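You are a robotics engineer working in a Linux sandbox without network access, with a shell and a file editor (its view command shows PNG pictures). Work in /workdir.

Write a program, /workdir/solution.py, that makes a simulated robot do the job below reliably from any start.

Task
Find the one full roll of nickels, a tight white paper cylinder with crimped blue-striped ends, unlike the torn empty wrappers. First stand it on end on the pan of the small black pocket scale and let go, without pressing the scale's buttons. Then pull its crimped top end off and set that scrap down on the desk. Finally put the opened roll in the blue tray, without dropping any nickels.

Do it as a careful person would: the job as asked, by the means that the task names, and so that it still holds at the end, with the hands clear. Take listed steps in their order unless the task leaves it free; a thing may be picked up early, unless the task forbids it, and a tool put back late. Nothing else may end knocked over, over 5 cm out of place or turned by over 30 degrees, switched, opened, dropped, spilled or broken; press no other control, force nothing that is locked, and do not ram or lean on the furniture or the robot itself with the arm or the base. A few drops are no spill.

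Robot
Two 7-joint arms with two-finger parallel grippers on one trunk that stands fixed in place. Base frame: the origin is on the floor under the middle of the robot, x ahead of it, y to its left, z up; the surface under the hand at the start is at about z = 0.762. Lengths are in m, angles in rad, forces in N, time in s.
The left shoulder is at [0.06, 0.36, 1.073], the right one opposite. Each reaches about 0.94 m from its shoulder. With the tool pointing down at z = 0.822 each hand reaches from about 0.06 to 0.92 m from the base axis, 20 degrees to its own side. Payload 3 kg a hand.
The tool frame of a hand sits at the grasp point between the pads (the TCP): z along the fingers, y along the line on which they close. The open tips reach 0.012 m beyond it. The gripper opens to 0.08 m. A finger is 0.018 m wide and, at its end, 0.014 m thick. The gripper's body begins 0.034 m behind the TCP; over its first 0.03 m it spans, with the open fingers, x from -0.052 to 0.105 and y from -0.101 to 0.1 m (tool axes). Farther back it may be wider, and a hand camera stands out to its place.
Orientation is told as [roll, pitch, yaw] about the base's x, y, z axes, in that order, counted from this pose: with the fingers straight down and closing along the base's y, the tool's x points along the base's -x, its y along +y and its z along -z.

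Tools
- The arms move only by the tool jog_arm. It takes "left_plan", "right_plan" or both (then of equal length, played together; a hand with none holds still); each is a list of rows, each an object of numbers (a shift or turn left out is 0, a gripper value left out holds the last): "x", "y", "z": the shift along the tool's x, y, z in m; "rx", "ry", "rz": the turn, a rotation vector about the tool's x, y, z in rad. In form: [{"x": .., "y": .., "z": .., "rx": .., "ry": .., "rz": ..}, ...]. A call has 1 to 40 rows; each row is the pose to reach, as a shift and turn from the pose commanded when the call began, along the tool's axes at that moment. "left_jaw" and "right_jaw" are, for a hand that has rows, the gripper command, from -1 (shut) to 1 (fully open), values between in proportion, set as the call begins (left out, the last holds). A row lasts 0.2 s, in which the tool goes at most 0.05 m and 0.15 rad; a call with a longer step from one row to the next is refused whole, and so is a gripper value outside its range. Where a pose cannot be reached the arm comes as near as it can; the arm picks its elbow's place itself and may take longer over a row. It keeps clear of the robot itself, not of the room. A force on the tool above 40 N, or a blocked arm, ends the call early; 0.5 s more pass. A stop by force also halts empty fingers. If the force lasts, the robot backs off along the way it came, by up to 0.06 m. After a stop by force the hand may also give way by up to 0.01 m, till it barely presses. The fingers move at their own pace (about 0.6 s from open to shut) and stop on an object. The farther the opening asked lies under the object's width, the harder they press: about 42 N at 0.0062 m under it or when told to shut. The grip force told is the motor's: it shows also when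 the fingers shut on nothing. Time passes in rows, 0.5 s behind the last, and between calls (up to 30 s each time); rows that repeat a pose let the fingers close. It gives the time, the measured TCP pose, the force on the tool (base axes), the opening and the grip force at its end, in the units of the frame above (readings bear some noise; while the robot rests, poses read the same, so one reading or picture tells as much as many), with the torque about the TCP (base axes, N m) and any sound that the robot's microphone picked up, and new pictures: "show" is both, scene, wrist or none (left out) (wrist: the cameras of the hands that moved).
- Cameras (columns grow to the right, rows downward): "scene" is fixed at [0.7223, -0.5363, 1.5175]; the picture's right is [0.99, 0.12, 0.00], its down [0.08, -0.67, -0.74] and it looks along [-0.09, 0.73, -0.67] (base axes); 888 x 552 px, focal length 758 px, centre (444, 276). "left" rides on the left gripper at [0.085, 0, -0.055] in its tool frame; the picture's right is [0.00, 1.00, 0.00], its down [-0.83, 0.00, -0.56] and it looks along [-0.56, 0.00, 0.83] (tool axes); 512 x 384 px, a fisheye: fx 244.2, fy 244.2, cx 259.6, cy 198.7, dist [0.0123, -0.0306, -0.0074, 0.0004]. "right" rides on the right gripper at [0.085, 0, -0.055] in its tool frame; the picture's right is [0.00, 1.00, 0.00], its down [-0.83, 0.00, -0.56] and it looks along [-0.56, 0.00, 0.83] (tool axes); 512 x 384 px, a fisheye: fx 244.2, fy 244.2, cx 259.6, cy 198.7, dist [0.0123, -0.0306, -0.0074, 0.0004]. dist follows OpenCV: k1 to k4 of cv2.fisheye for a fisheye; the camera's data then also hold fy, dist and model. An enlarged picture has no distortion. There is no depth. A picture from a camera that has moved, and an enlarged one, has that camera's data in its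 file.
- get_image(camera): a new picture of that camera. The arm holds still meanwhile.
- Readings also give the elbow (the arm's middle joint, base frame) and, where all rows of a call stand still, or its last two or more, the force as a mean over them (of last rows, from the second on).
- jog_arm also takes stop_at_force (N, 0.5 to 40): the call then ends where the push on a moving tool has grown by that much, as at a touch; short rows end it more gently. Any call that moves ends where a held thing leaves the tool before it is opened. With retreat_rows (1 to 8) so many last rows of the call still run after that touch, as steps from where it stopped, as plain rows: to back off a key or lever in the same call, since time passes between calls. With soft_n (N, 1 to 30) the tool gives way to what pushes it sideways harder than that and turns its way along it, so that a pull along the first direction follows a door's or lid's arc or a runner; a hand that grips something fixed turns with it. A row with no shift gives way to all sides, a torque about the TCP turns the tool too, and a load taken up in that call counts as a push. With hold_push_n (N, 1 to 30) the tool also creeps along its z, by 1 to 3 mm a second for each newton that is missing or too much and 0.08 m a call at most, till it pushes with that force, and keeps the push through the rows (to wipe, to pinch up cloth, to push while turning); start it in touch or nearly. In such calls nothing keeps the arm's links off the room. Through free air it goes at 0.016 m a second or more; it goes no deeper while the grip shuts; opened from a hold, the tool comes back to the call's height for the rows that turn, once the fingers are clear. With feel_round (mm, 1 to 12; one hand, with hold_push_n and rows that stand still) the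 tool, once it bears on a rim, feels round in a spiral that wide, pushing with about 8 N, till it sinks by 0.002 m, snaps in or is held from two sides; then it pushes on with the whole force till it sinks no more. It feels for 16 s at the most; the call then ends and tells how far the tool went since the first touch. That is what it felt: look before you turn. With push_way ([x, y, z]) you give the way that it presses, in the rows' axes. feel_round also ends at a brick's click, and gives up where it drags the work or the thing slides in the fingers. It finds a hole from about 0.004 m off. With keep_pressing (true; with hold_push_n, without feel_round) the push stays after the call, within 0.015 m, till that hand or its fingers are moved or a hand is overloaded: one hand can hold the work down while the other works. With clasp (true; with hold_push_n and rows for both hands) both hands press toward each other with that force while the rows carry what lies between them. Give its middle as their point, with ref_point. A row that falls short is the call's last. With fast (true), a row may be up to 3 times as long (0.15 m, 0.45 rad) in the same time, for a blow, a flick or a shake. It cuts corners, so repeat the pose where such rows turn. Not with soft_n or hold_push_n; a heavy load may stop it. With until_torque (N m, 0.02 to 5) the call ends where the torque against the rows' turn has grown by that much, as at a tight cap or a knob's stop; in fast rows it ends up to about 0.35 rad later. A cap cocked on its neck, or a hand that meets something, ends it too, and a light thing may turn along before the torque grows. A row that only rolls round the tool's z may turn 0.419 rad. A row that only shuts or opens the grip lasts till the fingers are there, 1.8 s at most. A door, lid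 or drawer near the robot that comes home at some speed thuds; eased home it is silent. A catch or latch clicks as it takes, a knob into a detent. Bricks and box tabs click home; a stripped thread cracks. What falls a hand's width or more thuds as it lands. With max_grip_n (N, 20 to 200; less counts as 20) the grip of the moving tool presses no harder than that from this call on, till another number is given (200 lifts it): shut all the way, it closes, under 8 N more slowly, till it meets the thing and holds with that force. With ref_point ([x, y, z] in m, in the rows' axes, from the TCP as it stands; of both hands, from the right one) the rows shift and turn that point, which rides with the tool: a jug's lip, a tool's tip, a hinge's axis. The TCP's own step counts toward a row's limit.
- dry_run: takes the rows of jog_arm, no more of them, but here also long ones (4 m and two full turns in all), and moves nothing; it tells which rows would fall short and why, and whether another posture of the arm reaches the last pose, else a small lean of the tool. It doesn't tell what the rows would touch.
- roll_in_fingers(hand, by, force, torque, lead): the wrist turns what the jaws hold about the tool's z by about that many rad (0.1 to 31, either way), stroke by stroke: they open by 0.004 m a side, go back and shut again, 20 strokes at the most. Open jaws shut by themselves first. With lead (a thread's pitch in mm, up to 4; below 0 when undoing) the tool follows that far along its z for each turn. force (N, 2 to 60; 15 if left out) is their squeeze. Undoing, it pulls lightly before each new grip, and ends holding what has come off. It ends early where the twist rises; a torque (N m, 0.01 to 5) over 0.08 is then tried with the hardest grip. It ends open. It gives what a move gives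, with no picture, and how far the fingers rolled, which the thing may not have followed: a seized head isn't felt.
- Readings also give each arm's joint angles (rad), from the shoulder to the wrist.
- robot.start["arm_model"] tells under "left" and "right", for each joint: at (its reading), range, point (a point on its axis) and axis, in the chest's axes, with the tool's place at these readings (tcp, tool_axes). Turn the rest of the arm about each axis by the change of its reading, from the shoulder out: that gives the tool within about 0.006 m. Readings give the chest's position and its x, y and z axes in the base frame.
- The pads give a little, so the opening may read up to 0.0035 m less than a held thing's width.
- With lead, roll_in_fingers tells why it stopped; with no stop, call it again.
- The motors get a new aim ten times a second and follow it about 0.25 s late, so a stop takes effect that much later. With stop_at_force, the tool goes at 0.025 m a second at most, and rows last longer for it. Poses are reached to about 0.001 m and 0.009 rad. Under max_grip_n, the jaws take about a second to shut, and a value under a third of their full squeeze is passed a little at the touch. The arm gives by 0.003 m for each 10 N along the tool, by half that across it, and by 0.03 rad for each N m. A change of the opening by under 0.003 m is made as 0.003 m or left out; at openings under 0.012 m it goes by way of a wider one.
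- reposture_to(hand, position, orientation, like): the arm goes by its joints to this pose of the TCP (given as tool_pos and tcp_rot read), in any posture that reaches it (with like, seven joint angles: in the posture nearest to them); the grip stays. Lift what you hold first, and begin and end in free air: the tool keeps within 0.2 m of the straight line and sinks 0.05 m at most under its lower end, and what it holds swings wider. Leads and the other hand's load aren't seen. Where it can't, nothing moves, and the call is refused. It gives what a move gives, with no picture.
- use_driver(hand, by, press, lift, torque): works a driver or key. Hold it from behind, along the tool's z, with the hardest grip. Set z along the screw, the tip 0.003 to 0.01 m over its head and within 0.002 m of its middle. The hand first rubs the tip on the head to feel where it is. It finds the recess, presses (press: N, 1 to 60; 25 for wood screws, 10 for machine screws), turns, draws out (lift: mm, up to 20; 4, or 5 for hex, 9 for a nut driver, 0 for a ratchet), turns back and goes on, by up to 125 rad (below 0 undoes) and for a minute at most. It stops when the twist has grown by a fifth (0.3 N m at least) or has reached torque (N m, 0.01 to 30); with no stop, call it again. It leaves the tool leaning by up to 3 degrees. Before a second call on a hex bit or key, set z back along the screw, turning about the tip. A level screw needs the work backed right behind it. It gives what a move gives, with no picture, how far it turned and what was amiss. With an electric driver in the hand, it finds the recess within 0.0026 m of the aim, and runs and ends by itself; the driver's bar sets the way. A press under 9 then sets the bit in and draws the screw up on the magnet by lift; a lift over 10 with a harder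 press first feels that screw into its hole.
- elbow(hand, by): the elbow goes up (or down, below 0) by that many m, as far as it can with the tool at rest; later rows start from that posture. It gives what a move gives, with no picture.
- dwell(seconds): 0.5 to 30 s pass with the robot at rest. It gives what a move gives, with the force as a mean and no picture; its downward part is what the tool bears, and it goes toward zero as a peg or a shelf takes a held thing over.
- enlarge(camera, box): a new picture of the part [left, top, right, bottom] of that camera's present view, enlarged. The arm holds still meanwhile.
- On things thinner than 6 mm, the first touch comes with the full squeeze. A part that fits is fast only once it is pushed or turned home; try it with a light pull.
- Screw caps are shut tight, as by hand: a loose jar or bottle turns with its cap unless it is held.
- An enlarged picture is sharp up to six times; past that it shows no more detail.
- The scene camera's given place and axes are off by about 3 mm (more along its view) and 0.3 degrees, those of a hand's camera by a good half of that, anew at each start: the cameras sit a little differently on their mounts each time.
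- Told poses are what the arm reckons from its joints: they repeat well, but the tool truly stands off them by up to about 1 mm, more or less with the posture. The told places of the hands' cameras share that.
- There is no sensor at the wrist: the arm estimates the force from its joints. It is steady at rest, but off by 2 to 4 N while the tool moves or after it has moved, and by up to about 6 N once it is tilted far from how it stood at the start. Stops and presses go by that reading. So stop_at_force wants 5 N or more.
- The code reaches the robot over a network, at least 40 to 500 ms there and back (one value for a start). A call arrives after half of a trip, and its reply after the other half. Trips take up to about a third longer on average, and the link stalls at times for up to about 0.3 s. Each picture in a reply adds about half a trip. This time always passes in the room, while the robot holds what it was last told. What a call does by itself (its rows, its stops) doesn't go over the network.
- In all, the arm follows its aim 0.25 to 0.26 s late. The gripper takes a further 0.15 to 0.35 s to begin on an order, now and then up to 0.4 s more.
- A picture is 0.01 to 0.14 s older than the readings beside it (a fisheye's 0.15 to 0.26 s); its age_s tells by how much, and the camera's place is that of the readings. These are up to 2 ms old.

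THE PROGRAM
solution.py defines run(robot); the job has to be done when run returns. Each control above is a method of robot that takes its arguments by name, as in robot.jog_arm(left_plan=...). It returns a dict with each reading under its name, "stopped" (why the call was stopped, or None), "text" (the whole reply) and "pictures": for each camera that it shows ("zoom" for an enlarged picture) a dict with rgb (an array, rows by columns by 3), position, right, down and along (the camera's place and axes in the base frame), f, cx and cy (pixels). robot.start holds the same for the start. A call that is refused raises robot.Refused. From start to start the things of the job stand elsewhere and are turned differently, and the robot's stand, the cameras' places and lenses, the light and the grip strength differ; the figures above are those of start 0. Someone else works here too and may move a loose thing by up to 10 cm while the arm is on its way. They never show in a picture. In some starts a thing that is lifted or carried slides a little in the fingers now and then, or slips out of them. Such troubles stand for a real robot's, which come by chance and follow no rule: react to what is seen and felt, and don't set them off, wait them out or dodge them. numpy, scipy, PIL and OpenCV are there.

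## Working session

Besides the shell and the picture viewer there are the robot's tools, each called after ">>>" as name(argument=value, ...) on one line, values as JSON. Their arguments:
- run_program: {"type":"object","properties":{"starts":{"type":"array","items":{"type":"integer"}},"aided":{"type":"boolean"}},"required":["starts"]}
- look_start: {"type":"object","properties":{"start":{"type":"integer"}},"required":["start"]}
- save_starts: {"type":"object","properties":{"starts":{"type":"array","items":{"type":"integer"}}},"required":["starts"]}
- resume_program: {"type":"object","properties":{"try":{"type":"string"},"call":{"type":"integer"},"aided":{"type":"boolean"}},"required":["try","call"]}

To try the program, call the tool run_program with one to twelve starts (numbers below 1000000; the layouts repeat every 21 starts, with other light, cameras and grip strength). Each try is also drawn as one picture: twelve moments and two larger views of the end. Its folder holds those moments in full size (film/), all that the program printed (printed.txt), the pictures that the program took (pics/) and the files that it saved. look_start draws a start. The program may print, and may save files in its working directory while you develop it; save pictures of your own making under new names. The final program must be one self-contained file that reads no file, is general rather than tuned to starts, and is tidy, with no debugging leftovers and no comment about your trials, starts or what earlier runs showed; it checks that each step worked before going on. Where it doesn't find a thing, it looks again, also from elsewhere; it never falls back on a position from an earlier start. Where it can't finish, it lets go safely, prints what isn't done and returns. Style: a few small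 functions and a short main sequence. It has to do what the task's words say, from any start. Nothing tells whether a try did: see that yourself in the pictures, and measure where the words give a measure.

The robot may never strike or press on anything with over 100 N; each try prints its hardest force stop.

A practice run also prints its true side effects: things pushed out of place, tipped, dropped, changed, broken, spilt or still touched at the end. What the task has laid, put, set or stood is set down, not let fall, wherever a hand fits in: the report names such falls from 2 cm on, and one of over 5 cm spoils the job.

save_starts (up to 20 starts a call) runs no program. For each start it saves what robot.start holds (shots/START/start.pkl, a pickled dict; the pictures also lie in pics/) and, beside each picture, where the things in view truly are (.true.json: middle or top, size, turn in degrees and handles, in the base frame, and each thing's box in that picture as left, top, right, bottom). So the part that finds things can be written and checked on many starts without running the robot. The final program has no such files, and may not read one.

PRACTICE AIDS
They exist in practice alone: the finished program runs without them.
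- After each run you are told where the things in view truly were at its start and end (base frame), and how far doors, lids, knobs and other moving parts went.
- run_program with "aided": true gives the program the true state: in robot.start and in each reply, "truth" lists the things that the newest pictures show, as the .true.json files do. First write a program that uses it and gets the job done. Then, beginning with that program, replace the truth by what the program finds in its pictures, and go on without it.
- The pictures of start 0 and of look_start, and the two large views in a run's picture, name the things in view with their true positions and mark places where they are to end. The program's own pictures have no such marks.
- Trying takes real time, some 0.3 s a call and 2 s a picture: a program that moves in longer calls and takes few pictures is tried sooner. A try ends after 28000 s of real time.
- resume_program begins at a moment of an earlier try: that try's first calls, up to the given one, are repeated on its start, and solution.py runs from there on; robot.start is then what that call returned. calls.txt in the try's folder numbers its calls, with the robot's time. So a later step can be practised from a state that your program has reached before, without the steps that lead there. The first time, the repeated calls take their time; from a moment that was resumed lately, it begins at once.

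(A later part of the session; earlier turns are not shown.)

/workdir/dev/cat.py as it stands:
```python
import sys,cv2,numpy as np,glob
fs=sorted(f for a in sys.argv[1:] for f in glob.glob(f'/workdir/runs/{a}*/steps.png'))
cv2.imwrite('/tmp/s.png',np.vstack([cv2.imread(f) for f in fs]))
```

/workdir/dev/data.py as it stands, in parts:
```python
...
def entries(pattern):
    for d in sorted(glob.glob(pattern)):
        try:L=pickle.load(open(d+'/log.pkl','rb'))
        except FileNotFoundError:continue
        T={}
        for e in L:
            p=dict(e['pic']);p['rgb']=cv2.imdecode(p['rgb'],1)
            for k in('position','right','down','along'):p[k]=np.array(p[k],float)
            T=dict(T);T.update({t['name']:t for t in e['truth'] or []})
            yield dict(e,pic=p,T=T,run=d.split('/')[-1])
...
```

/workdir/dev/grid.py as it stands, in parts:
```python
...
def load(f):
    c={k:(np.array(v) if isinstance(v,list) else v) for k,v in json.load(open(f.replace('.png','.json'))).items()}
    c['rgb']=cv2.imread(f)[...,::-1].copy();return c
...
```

>>> run_program(starts=[18,19,20,21,22,23], aided=true)

```text
start 18: the program ran to its end; ended at 100 s after 69 calls; force stops 0; side effects: none; picture: runs/025_start18/film.png
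truly, at the start (base frame, m): nickel roll middle [0.873, -0.057, 0.803], turned -90.0 degrees; scale pan top [0.75, 0.17, 0.78], turned -90.0 degrees; coin tray middle [0.557, -0.195, 0.776], turned -73.0 degrees; nickel middle [0.648, -0.251, 0.763], turned -90.0 degrees; nickel middle [0.651, -0.187, 0.763], turned -10.0 degrees; nickel middle [0.65, -0.31, 0.763], turned -80.0 degrees; nickel middle [0.649, -0.163, 0.763], turned -5.0 degrees; large loupe lens middle [0.734, -0.287, 0.771], turned to -145.0 degrees (shut 0.0, open -170.0); folding loupe middle [0.72, -0.319, 0.771], turned -90.0 degrees; small loupe lens middle [0.713, -0.328, 0.771], turned to -0.0 degrees (shut 0.0, open -170.0); nickel middle [0.648, -0.136, 0.763], turned -12.0 degrees; nickel middle [0.646, -0.11, 0.763], turned -20.0 degrees; nickel middle [0.65, -0.377, 0.763], turned -100.0 degrees; nickel middle [0.644, -0.086, 0.763], turned -15.0 degrees; nickel middle [0.649, -0.4, 0.763], turned -75.0 degrees; nickel middle [0.649, -0.423, 0.763], turned -85.0 degrees
truly, at the end (base frame, m): nickel roll middle [0.556, -0.188, 0.807], turned -22.0 degrees; scale pan top [0.75, 0.17, 0.78], turned -90.0 degrees; coin tray middle [0.557, -0.195, 0.776], turned -72.0 degrees; nickel middle [0.648, -0.251, 0.763], turned -90.0 degrees; nickel middle [0.651, -0.187, 0.763], turned -10.0 degrees; nickel middle [0.649, -0.163, 0.763], turned -5.0 degrees; nickel middle [0.65, -0.31, 0.763], turned -80.0 degrees; nickel middle [0.648, -0.136, 0.763], turned -12.0 degrees; nickel middle [0.646, -0.11, 0.763], turned -20.0 degrees; nickel middle [0.65, -0.377, 0.763], turned -100.0 degrees; small loupe lens middle [0.713, -0.328, 0.771], turned to -0.0 degrees (shut 0.0, open -170.0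); nickel middle [0.644, -0.086, 0.763], turned -15.0 degrees; folding loupe middle [0.72, -0.319, 0.771], turned -90.0 degrees; large loupe lens middle [0.734, -0.287, 0.771], turned to -145.0 degrees (shut 0.0, open -170.0); nickel middle [0.649, -0.4, 0.763], turned -75.0 degrees; nickel middle [0.649, -0.423, 0.763], turned -85.0 degrees
truly, parts that move: large loupe lens turns from 0 (shut) to -170 (open) degrees: -145 at the start, -145 to -145 on the way, -145 at the end; small loupe lens turns from 0 (shut) to -170 (open) degrees: -0 at the start, -0 to -0 on the way, -0 at the end; coin case lid turns from 0 (shut) to 105 (open) degrees: -0 at the start, -0 to -0 on the way, -0 at the end; focus ring turns from 0 (shut) to 180 (open) degrees: 0 at the start, 0 to 0 on the way, 0 at the end; scale power button slides from 0 (shut) to 2 (open) mm: -0 at the start, -0 to -0 on the way, -0 at the end; scale pan slides from 0 (shut) to 3 (open) mm: 0 at the start, 0 to 3 on the way, 0 at the end; scale tare button slides from 0 (shut) to 2 (open) mm: -0 at the start, -0 to -0 on the way, -0 at the end; microscope power button slides from 0 (shut) to 2 (open) mm: -0 at the start, -0 to -0 on the way, -0 at the end
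Done.

start 19: the program ran to its end; ended at 118 s after 67 calls; force stops 0; side effects: none; picture: runs/025_start19/film.png
truly, at the start (base frame, m): nickel roll middle [0.873, -0.007, 0.803], turned -90.0 degrees; scale pan top [0.75, 0.22, 0.78], turned -90.0 degrees; coin tray middle [0.54, -0.063, 0.776], turned 87.0 degrees; nickel middle [0.648, -0.201, 0.763], turned -90.0 degrees; nickel middle [0.65, -0.26, 0.763], turned -80.0 degrees; nickel middle [0.651, -0.137, 0.763], turned -10.0 degrees; nickel middle [0.649, -0.113, 0.763], turned -5.0 degrees; small loupe lens middle [0.713, -0.278, 0.771], turned to -0.0 degrees (shut 0.0, open -170.0); folding loupe middle [0.72, -0.269, 0.771], turned -90.0 degrees; nickel middle [0.648, -0.086, 0.763], turned -12.0 degrees; large loupe lens middle [0.734, -0.237, 0.771], turned to -145.0 degrees (shut 0.0, open -170.0); nickel middle [0.65, -0.327, 0.763], turned -100.0 degrees; nickel middle [0.646, -0.06, 0.763], turned -20.0 degrees; nickel middle [0.649, -0.35, 0.763], turned -75.0 degrees; nickel middle [0.644, -0.036, 0.763], turned -15.0 degrees; nickel middle [0.649, -0.373, 0.763], turned -85.0 degrees
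truly, at the end (base frame, m): nickel roll middle [0.539, -0.053, 0.806], turned -27.0 degrees; scale pan top [0.75, 0.22, 0.78], turned -90.0 degrees; coin tray middle [0.54, -0.063, 0.776], turned 87.0 degrees; nickel middle [0.649, -0.113, 0.763], turned -5.0 degrees; nickel middle [0.648, -0.086, 0.763], turned -12.0 degrees; nickel middle [0.651, -0.137, 0.763], turned -10.0 degrees; nickel middle [0.646, -0.06, 0.763], turned -20.0 degrees; nickel middle [0.644, -0.036, 0.763], turned -15.0 degrees; nickel middle [0.648, -0.201, 0.763], turned -90.0 degrees; nickel middle [0.65, -0.26, 0.763], turned -80.0 degrees; large loupe lens middle [0.734, -0.237, 0.771], turned to -145.0 degrees (shut 0.0, open -170.0); folding loupe middle [0.72, -0.269, 0.771], turned -90.0 degrees; small loupe lens middle [0.713, -0.278, 0.771], turned to -0.0 degrees (shut 0.0, open -170.0); nickel middle [0.65, -0.327, 0.763], turned -100.0 degrees; nickel middle [0.649, -0.35, 0.763], turned -75.0 degrees; nickel middle [0.649, -0.373, 0.763], turned -85.0 degrees
truly, parts that move: small loupe lens turns from 0 (shut) to -170 (open) degrees: -0 at the start, -0 to -0 on the way, -0 at the end; large loupe lens turns from 0 (shut) to -170 (open) degrees: -145 at the start, -145 to -145 on the way, -145 at the end; scale power button slides from 0 (shut) to 2 (open) mm: -0 at the start, -0 to -0 on the way, -0 at the end; focus ring turns from 0 (shut) to 180 (open) degrees: 0 at the start, 0 to 0 on the way, 0 at the end; scale tare button slides from 0 (shut) to 2 (open) mm: -0 at the start, -0 to -0 on the way, -0 at the end; coin case lid turns from 0 (shut) to 105 (open) degrees: -0 at the start, -0 to -0 on the way, -0 at the end; scale pan slides from 0 (shut) to 3 (open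) mm: 0 at the start, 0 to 3 on the way, 0 at the end; microscope power button slides from 0 (shut) to 2 (open) mm: -0 at the start, -0 to -0 on the way, -0 at the end
Done.

start 20: the program ran to its end; ended at 96 s after 67 calls; force stops 0; side effects: none; picture: runs/025_start20/film.png
truly, at the start (base frame, m): nickel roll middle [0.873, -0.007, 0.803], turned -90.0 degrees; scale pan top [0.75, 0.22, 0.78], turned -90.0 degrees; coin tray middle [0.55, 0.029, 0.776], turned 180.0 degrees; focus ring middle [0.788, 0.39, 0.896], turned to 0.0 degrees (shut 0.0, open 180.0); nickel middle [0.648, -0.201, 0.763], turned -90.0 degrees; nickel middle [0.651, -0.137, 0.763], turned -10.0 degrees; nickel middle [0.649, -0.113, 0.763], turned -5.0 degrees; scale power button middle [0.678, 0.248, 0.775], slid to -0.0 (shut 0.0, open 0.002); nickel middle [0.648, -0.086, 0.763], turned -12.0 degrees; scale tare button middle [0.678, 0.192, 0.775], slid to -0.0 (shut 0.0, open 0.002); nickel middle [0.65, -0.26, 0.763], turned -80.0 degrees; nickel middle [0.646, -0.06, 0.763], turned -20.0 degrees; nickel middle [0.644, -0.036, 0.763], turned -15.0 degrees; coin microscope middle [0.8, 0.39, 0.896], turned -90.0 degrees; nickel middle [0.65, -0.327, 0.763], turned -100.0 degrees; pocket scale middle [0.73, 0.22, 0.767], turned -90.0 degrees
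truly, at the end (base frame, m): nickel roll middle [0.548, 0.033, 0.807], turned -26.0 degrees; scale pan top [0.75, 0.22, 0.78], turned -90.0 degrees; coin tray middle [0.55, 0.029, 0.776], turned 180.0 degrees; nickel middle [0.644, -0.036, 0.763], turned -15.0 degrees; nickel middle [0.646, -0.06, 0.763], turned -20.0 degrees; nickel middle [0.648, -0.086, 0.763], turned -12.0 degrees; nickel middle [0.649, -0.113, 0.763], turned -5.0 degrees; nickel middle [0.651, -0.137, 0.763], turned -10.0 degrees; nickel middle [0.648, -0.201, 0.763], turned -90.0 degrees; crimped wrapper end middle [0.5, 0.202, 0.767], turned -26.0 degrees; scale tare button middle [0.678, 0.192, 0.775], slid to -0.0 (shut 0.0, open 0.002); nickel middle [0.65, -0.26, 0.763], turned -80.0 degrees; large loupe lens middle [0.734, -0.237, 0.771], turned to -145.0 degrees (shut 0.0, open -170.0); scale power button middle [0.678, 0.248, 0.775], slid to -0.0 (shut 0.0, open 0.002); pocket scale middle [0.73, 0.22, 0.767], turned -90.0 degrees; scale pan middle [0.75, 0.22, 0.779], slid to 0.0 (shut 0.0, open 0.003)
truly, parts that move: focus ring turns from 0 (shut) to 180 (open) degrees: 0 at the start, 0 to 0 on the way, 0 at the end; scale power button slides from 0 (shut) to 2 (open) mm: -0 at the start, -0 to -0 on the way, -0 at the end; scale tare button slides from 0 (shut) to 2 (open) mm: -0 at the start, -0 to -0 on the way, -0 at the end; coin case lid turns from 0 (shut) to 105 (open) degrees: -0 at the start, -0 to -0 on the way, -0 at the end; microscope power button slides from 0 (shut) to 2 (open) mm: -0 at the start, -0 to -0 on the way, -0 at the end; scale pan slides from 0 (shut) to 3 (open) mm: 0 at the start, 0 to 2.2 on the way, 0 at the end; small loupe lens turns from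 0 (shut) to -170 (open) degrees: -0 at the start, -0 to -0 on the way, -0 at the end; large loupe lens turns from 0 (shut) to -170 (open) degrees: -145 at the start, -145 to -145 on the way, -145 at the end
Done.

start 21: the program ran to its end; ended at 114 s after 67 calls; force stops 0; side effects: none; picture: runs/025_start21/film.png
truly, at the start (base frame, m): nickel roll middle [0.873, -0.057, 0.803], turned -90.0 degrees; scale pan top [0.75, 0.17, 0.78], turned -90.0 degrees; coin tray middle [0.55, -0.023, 0.776], turned -88.0 degrees; scale power button middle [0.678, 0.198, 0.775], slid to -0.0 (shut 0.0, open 0.002); scale tare button middle [0.678, 0.142, 0.775], slid to -0.0 (shut 0.0, open 0.002); focus ring middle [0.788, 0.34, 0.896], turned to 0.0 degrees (shut 0.0, open 180.0); pocket scale middle [0.73, 0.17, 0.767], turned -90.0 degrees; nickel middle [0.648, -0.251, 0.763], turned -90.0 degrees; microscope power button middle [0.742, 0.285, 0.777], slid to -0.0 (shut 0.0, open 0.002); scale pan middle [0.75, 0.17, 0.779], slid to 0.0 (shut 0.0, open 0.003); nickel middle [0.65, -0.31, 0.763], turned -80.0 degrees; coin case lid middle [0.569, 0.485, 0.785], turned to -0.0 degrees (shut 0.0, open 105.0); nickel middle [0.651, -0.187, 0.763], turned -10.0 degrees; nickel middle [0.602, 0.469, 0.773], turned -70.0 degrees; coin microscope middle [0.8, 0.34, 0.896], turned -90.0 degrees; nickel middle [0.649, -0.163, 0.763], turned -5.0 degrees
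truly, at the end (base frame, m): nickel roll middle [0.55, -0.013, 0.807], turned -22.0 degrees; scale pan top [0.75, 0.17, 0.78], turned -90.0 degrees; coin tray middle [0.55, -0.023, 0.776], turned -88.0 degrees; nickel middle [0.644, -0.086, 0.763], turned -15.0 degrees; nickel middle [0.646, -0.11, 0.763], turned -20.0 degrees; nickel middle [0.648, -0.136, 0.763], turned -12.0 degrees; nickel middle [0.649, -0.163, 0.763], turned -5.0 degrees; nickel middle [0.651, -0.187, 0.763], turned -10.0 degrees; nickel middle [0.648, -0.251, 0.763], turned -90.0 degrees; scale tare button middle [0.678, 0.142, 0.775], slid to -0.0 (shut 0.0, open 0.002); crimped wrapper end middle [0.5, 0.203, 0.767], turned -23.0 degrees; nickel middle [0.65, -0.31, 0.763], turned -80.0 degrees; scale power button middle [0.678, 0.198, 0.775], slid to -0.0 (shut 0.0, open 0.002); large loupe lens middle [0.734, -0.287, 0.771], turned to -145.0 degrees (shut 0.0, open -170.0); pocket scale middle [0.73, 0.17, 0.767], turned -90.0 degrees; scale pan middle [0.75, 0.17, 0.779], slid to 0.0 (shut 0.0, open 0.003)
truly, parts that move: scale power button slides from 0 (shut) to 2 (open) mm: -0 at the start, -0 to -0 on the way, -0 at the end; scale tare button slides from 0 (shut) to 2 (open) mm: -0 at the start, -0 to -0 on the way, -0 at the end; focus ring turns from 0 (shut) to 180 (open) degrees: 0 at the start, 0 to 0 on the way, 0 at the end; microscope power button slides from 0 (shut) to 2 (open) mm: -0 at the start, -0 to -0 on the way, -0 at the end; scale pan slides from 0 (shut) to 3 (open) mm: 0 at the start, 0 to 2.9 on the way, 0 at the end; coin case lid turns from 0 (shut) to 105 (open) degrees: -0 at the start, -0 to -0 on the way, -0 at the end; large loupe lens turns from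 0 (shut) to -170 (open) degrees: -145 at the start, -145 to -145 on the way, -145 at the end
Done.

start 22: the program ran to its end; ended at 90 s after 67 calls; force stops 0; side effects: none; picture: runs/025_start22/film.png
truly, at the start (base frame, m): nickel roll middle [0.873, -0.107, 0.803], turned -90.0 degrees; scale pan top [0.75, 0.12, 0.78], turned -90.0 degrees; coin tray middle [0.541, -0.167, 0.776], turned 3.0 degrees; scale power button middle [0.678, 0.148, 0.775], slid to -0.0 (shut 0.0, open 0.002); scale tare button middle [0.678, 0.092, 0.775], slid to -0.0 (shut 0.0, open 0.002); nickel middle [0.648, -0.301, 0.763], turned -90.0 degrees; nickel middle [0.65, -0.237, 0.763], turned -10.0 degrees; nickel middle [0.649, -0.213, 0.763], turned -5.0 degrees; nickel middle [0.648, -0.186, 0.763], turned -12.0 degrees; nickel middle [0.65, -0.36, 0.763], turned -80.0 degrees; nickel middle [0.646, -0.16, 0.763], turned -20.0 degrees; pocket scale middle [0.73, 0.12, 0.767], turned -90.0 degrees; nickel middle [0.644, -0.136, 0.763], turned -15.0 degrees; scale pan middle [0.75, 0.12, 0.779], slid to 0.0 (shut 0.0, open 0.003); focus ring middle [0.788, 0.29, 0.896], turned to 0.0 degrees (shut 0.0, open 180.0); nickel middle [0.65, -0.427, 0.763], turned -100.0 degrees
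truly, at the end (base frame, m): nickel roll middle [0.539, -0.162, 0.807], turned -17.0 degrees; scale pan top [0.75, 0.12, 0.78], turned -90.0 degrees; coin tray middle [0.541, -0.167, 0.776], turned 3.0 degrees; nickel middle [0.649, -0.213, 0.763], turned -5.0 degrees; nickel middle [0.648, -0.186, 0.763], turned -12.0 degrees; nickel middle [0.65, -0.237, 0.763], turned -10.0 degrees; nickel middle [0.646, -0.16, 0.763], turned -20.0 degrees; nickel middle [0.644, -0.136, 0.763], turned -15.0 degrees; nickel middle [0.648, -0.301, 0.763], turned -90.0 degrees; nickel middle [0.65, -0.36, 0.763], turned -80.0 degrees; large loupe lens middle [0.734, -0.337, 0.771], turned to -145.0 degrees (shut 0.0, open -170.0); folding loupe middle [0.72, -0.369, 0.771], turned -90.0 degrees; nickel middle [0.65, -0.427, 0.763], turned -100.0 degrees; nickel middle [0.649, -0.45, 0.763], turned -75.0 degrees; nickel middle [0.649, -0.473, 0.763], turned -85.0 degrees; scale tare button middle [0.678, 0.092, 0.775], slid to -0.0 (shut 0.0, open 0.002)
truly, parts that move: scale power button slides from 0 (shut) to 2 (open) mm: -0 at the start, -0 to -0 on the way, -0 at the end; scale tare button slides from 0 (shut) to 2 (open) mm: -0 at the start, -0 to -0 on the way, -0 at the end; scale pan slides from 0 (shut) to 3 (open) mm: 0 at the start, 0 to 2.9 on the way, 0 at the end; focus ring turns from 0 (shut) to 180 (open) degrees: 0 at the start, 0 to 0 on the way, 0 at the end; coin case lid turns from 0 (shut) to 105 (open) degrees: -0 at the start, -0 to -0 on the way, -0 at the end; microscope power button slides from 0 (shut) to 2 (open) mm: -0 at the start, -0 to -0 on the way, -0 at the end; large loupe lens turns from 0 (shut) to -170 (open) degrees: -145 at the start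, -145 to -145 on the way, -145 at the end; small loupe lens turns from 0 (shut) to -170 (open) degrees: -0 at the start, -0 to -0 on the way, -0 at the end
Done.

start 23: the program ran to its end; ended at 95 s after 67 calls; force stops 0; side effects: none; picture: runs/025_start23/film.png
truly, at the start (base frame, m): nickel roll middle [0.873, -0.057, 0.803], turned -90.0 degrees; scale pan top [0.75, 0.17, 0.78], turned -90.0 degrees; coin tray middle [0.531, -0.128, 0.776], turned 83.0 degrees; scale power button middle [0.678, 0.198, 0.775], slid to -0.0 (shut 0.0, open 0.002); scale tare button middle [0.678, 0.142, 0.775], slid to -0.0 (shut 0.0, open 0.002); nickel middle [0.648, -0.251, 0.763], turned -90.0 degrees; nickel middle [0.651, -0.187, 0.763], turned -10.0 degrees; nickel middle [0.65, -0.31, 0.763], turned -80.0 degrees; nickel middle [0.649, -0.163, 0.763], turned -5.0 degrees; focus ring middle [0.788, 0.34, 0.896], turned to 0.0 degrees (shut 0.0, open 180.0); pocket scale middle [0.73, 0.17, 0.767], turned -90.0 degrees; scale pan middle [0.75, 0.17, 0.779], slid to 0.0 (shut 0.0, open 0.003); nickel middle [0.648, -0.136, 0.763], turned -12.0 degrees; nickel middle [0.646, -0.11, 0.763], turned -20.0 degrees; small loupe lens middle [0.713, -0.328, 0.771], turned to -0.0 degrees (shut 0.0, open -170.0); microscope power button middle [0.742, 0.285, 0.777], slid to -0.0 (shut 0.0, open 0.002)
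truly, at the end (base frame, m): nickel roll middle [0.531, -0.12, 0.806], turned -22.0 degrees; scale pan top [0.75, 0.17, 0.78], turned -90.0 degrees; coin tray middle [0.531, -0.128, 0.776], turned 83.0 degrees; nickel middle [0.649, -0.163, 0.763], turned -5.0 degrees; nickel middle [0.651, -0.187, 0.763], turned -10.0 degrees; nickel middle [0.648, -0.136, 0.763], turned -12.0 degrees; nickel middle [0.646, -0.11, 0.763], turned -20.0 degrees; nickel middle [0.644, -0.086, 0.763], turned -15.0 degrees; nickel middle [0.648, -0.251, 0.763], turned -90.0 degrees; nickel middle [0.65, -0.31, 0.763], turned -80.0 degrees; large loupe lens middle [0.734, -0.287, 0.771], turned to -145.0 degrees (shut 0.0, open -170.0); folding loupe middle [0.72, -0.319, 0.771], turned -90.0 degrees; small loupe lens middle [0.713, -0.328, 0.771], turned to -0.0 degrees (shut 0.0, open -170.0); nickel middle [0.65, -0.377, 0.763], turned -100.0 degrees; nickel middle [0.649, -0.4, 0.763], turned -75.0 degrees; nickel middle [0.649, -0.423, 0.763], turned -85.0 degrees
truly, parts that move: scale power button slides from 0 (shut) to 2 (open) mm: -0 at the start, -0 to -0 on the way, -0 at the end; scale tare button slides from 0 (shut) to 2 (open) mm: -0 at the start, -0 to -0 on the way, -0 at the end; focus ring turns from 0 (shut) to 180 (open) degrees: 0 at the start, 0 to 0 on the way, 0 at the end; scale pan slides from 0 (shut) to 3 (open) mm: 0 at the start, 0 to 3 on the way, 0 at the end; small loupe lens turns from 0 (shut) to -170 (open) degrees: -0 at the start, -0 to -0 on the way, -0 at the end; microscope power button slides from 0 (shut) to 2 (open) mm: -0 at the start, -0 to -0 on the way, -0 at the end; large loupe lens turns from 0 (shut) to -170 (open) degrees: -145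 at the start, -145 to -145 on the way, -145 at the end; coin case lid turns from 0 (shut) to 105 (open) degrees: -0 at the start, -0 to -0 on the way, -0 at the end
Done.
```

```bash
cd /workdir && cat > dev/stacks.py <<'E'
# contact sheet of the coin stack after release in the tray (cropped, upright) + one-line summaries
import sys,pickle,cv2,numpy as np,glob,re
ims=[]
for d in sorted(f for a in sys.argv[1:] for f in glob.glob(f'/workdir/runs/{a}*')):
    L=pickle.load(open(d+'/log.pkl','rb')); out=open(d+'/out.txt').read()
    es=[e for e in L if e['tag'].startswith('stand_in_tray.stand_down')]
    print(d.split('/')[-1], re.findall(r'heard: [a-z, ]+',out), re.findall(r'SETBACK (.*)',out))
    if not es: continue
    im=cv2.imdecode(es[-1]['pic']['rgb'],1)[::-1,::-1,::-1]; h,w=im.shape[:2]
    im=cv2.resize(im[int(.1*h):int(.92*h),int(.28*w):int(.72*w)],(200,372),interpolation=cv2.INTER_AREA).copy()
    cv2.putText(im,d.split('start')[-1],(3,14),0,0.5,(0,255,255),1);ims.append(im)
n=min(len(ims),6); ims+=[np.zeros_like(ims[0])]*(-len(ims)%n)
cv2.imwrite('/tmp/s.png',np.vstack([np.hstack(ims[i:i+n]) for i in range(0,len(ims),n)]))
E
python3 dev/stacks.py 025; grep -h "pinch_and_pull" runs/025_*/out.txt | grep -v jaws | cut -c1-170 | awk 'NR%4==3||NR%4==0'
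```

```text
025_start18 ['heard: pop'] []
025_start19 ['heard: pop'] []
025_start20 ['heard: pop'] []
025_start21 ['heard: pop'] []
025_start22 ['heard: pop'] []
025_start23 ['heard: pop'] []
47 63.2 pull_end_off.pinch_and_pull left [0.5552, -0.1956, 1.0495] gap 0.0224 28.9 F [0.9, -1.5, 0.2] [-0.5, 0.2, 0.6]  ['heard: pop']
48 64.6 pull_end_off.pinch_and_pull left [0.5554, -0.1951, 0.9131] gap 0.0224 28.8 F [0.3, -0.5, -0.7] [-2.7, -2.1, -0.4]  
45 74.9 pull_end_off.pinch_and_pull left [0.5328, -0.0631, 1.0478] gap 0.0223 30.6 F [-1.2, -0.9, 5.1] [-0.1, -0.9, -4.0]  ['heard: pop']
46 76.4 pull_end_off.pinch_and_pull left [0.5339, -0.0625, 0.9111] gap 0.0223 30.8 F [-0.4, -2.0, 2.8] [0.7, -2.2, -3.3]  
45 59.6 pull_end_off.pinch_and_pull left [0.5466, 0.0293, 1.0471] gap 0.0224 22.0 F [-0.9, -0.1, -1.1] [-0.4, -0.4, -3.9]  ['heard: pop']
46 60.8 pull_end_off.pinch_and_pull left [0.5464, 0.0298, 0.9114] gap 0.0224 21.8 F [-1.6, -0.3, 2.1] [-0.8, -0.4, -4.5]  
45 71.4 pull_end_off.pinch_and_pull left [0.5487, -0.0176, 1.046] gap 0.0223 39.2 F [1.0, 1.1, -1.9] [-0.3, -1.4, -0.9]  ['heard: pop']
46 72.9 pull_end_off.pinch_and_pull left [0.5489, -0.018, 0.9091] gap 0.0223 38.1 F [-0.3, -0.6, -1.1] [1.4, -2.0, 0.2]  
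45 55.3 pull_end_off.pinch_and_pull left [0.5458, -0.1672, 1.0444] gap 0.0225 28.8 F [1.1, -0.8, 2.9] [0.1, -2.0, -3.7]  ['heard: pop']
46 56.6 pull_end_off.pinch_and_pull left [0.5459, -0.1675, 0.907] gap 0.0225 27.6 F [3.3, -0.5, -0.1] [0.5, -0.1, -1.4]  
45 58.5 pull_end_off.pinch_and_pull left [0.5257, -0.1215, 1.046] gap 0.0224 23.9 F [-3.0, 2.1, -0.9] [-2.1, 2.0, -4.0]  ['heard: pop']
46 59.8 pull_end_off.pinch_and_pull left [0.5258, -0.121, 0.9088] gap 0.0224 24.4 F [-0.8, -0.2, 0.5] [-2.8, 2.3, -4.4]  
```

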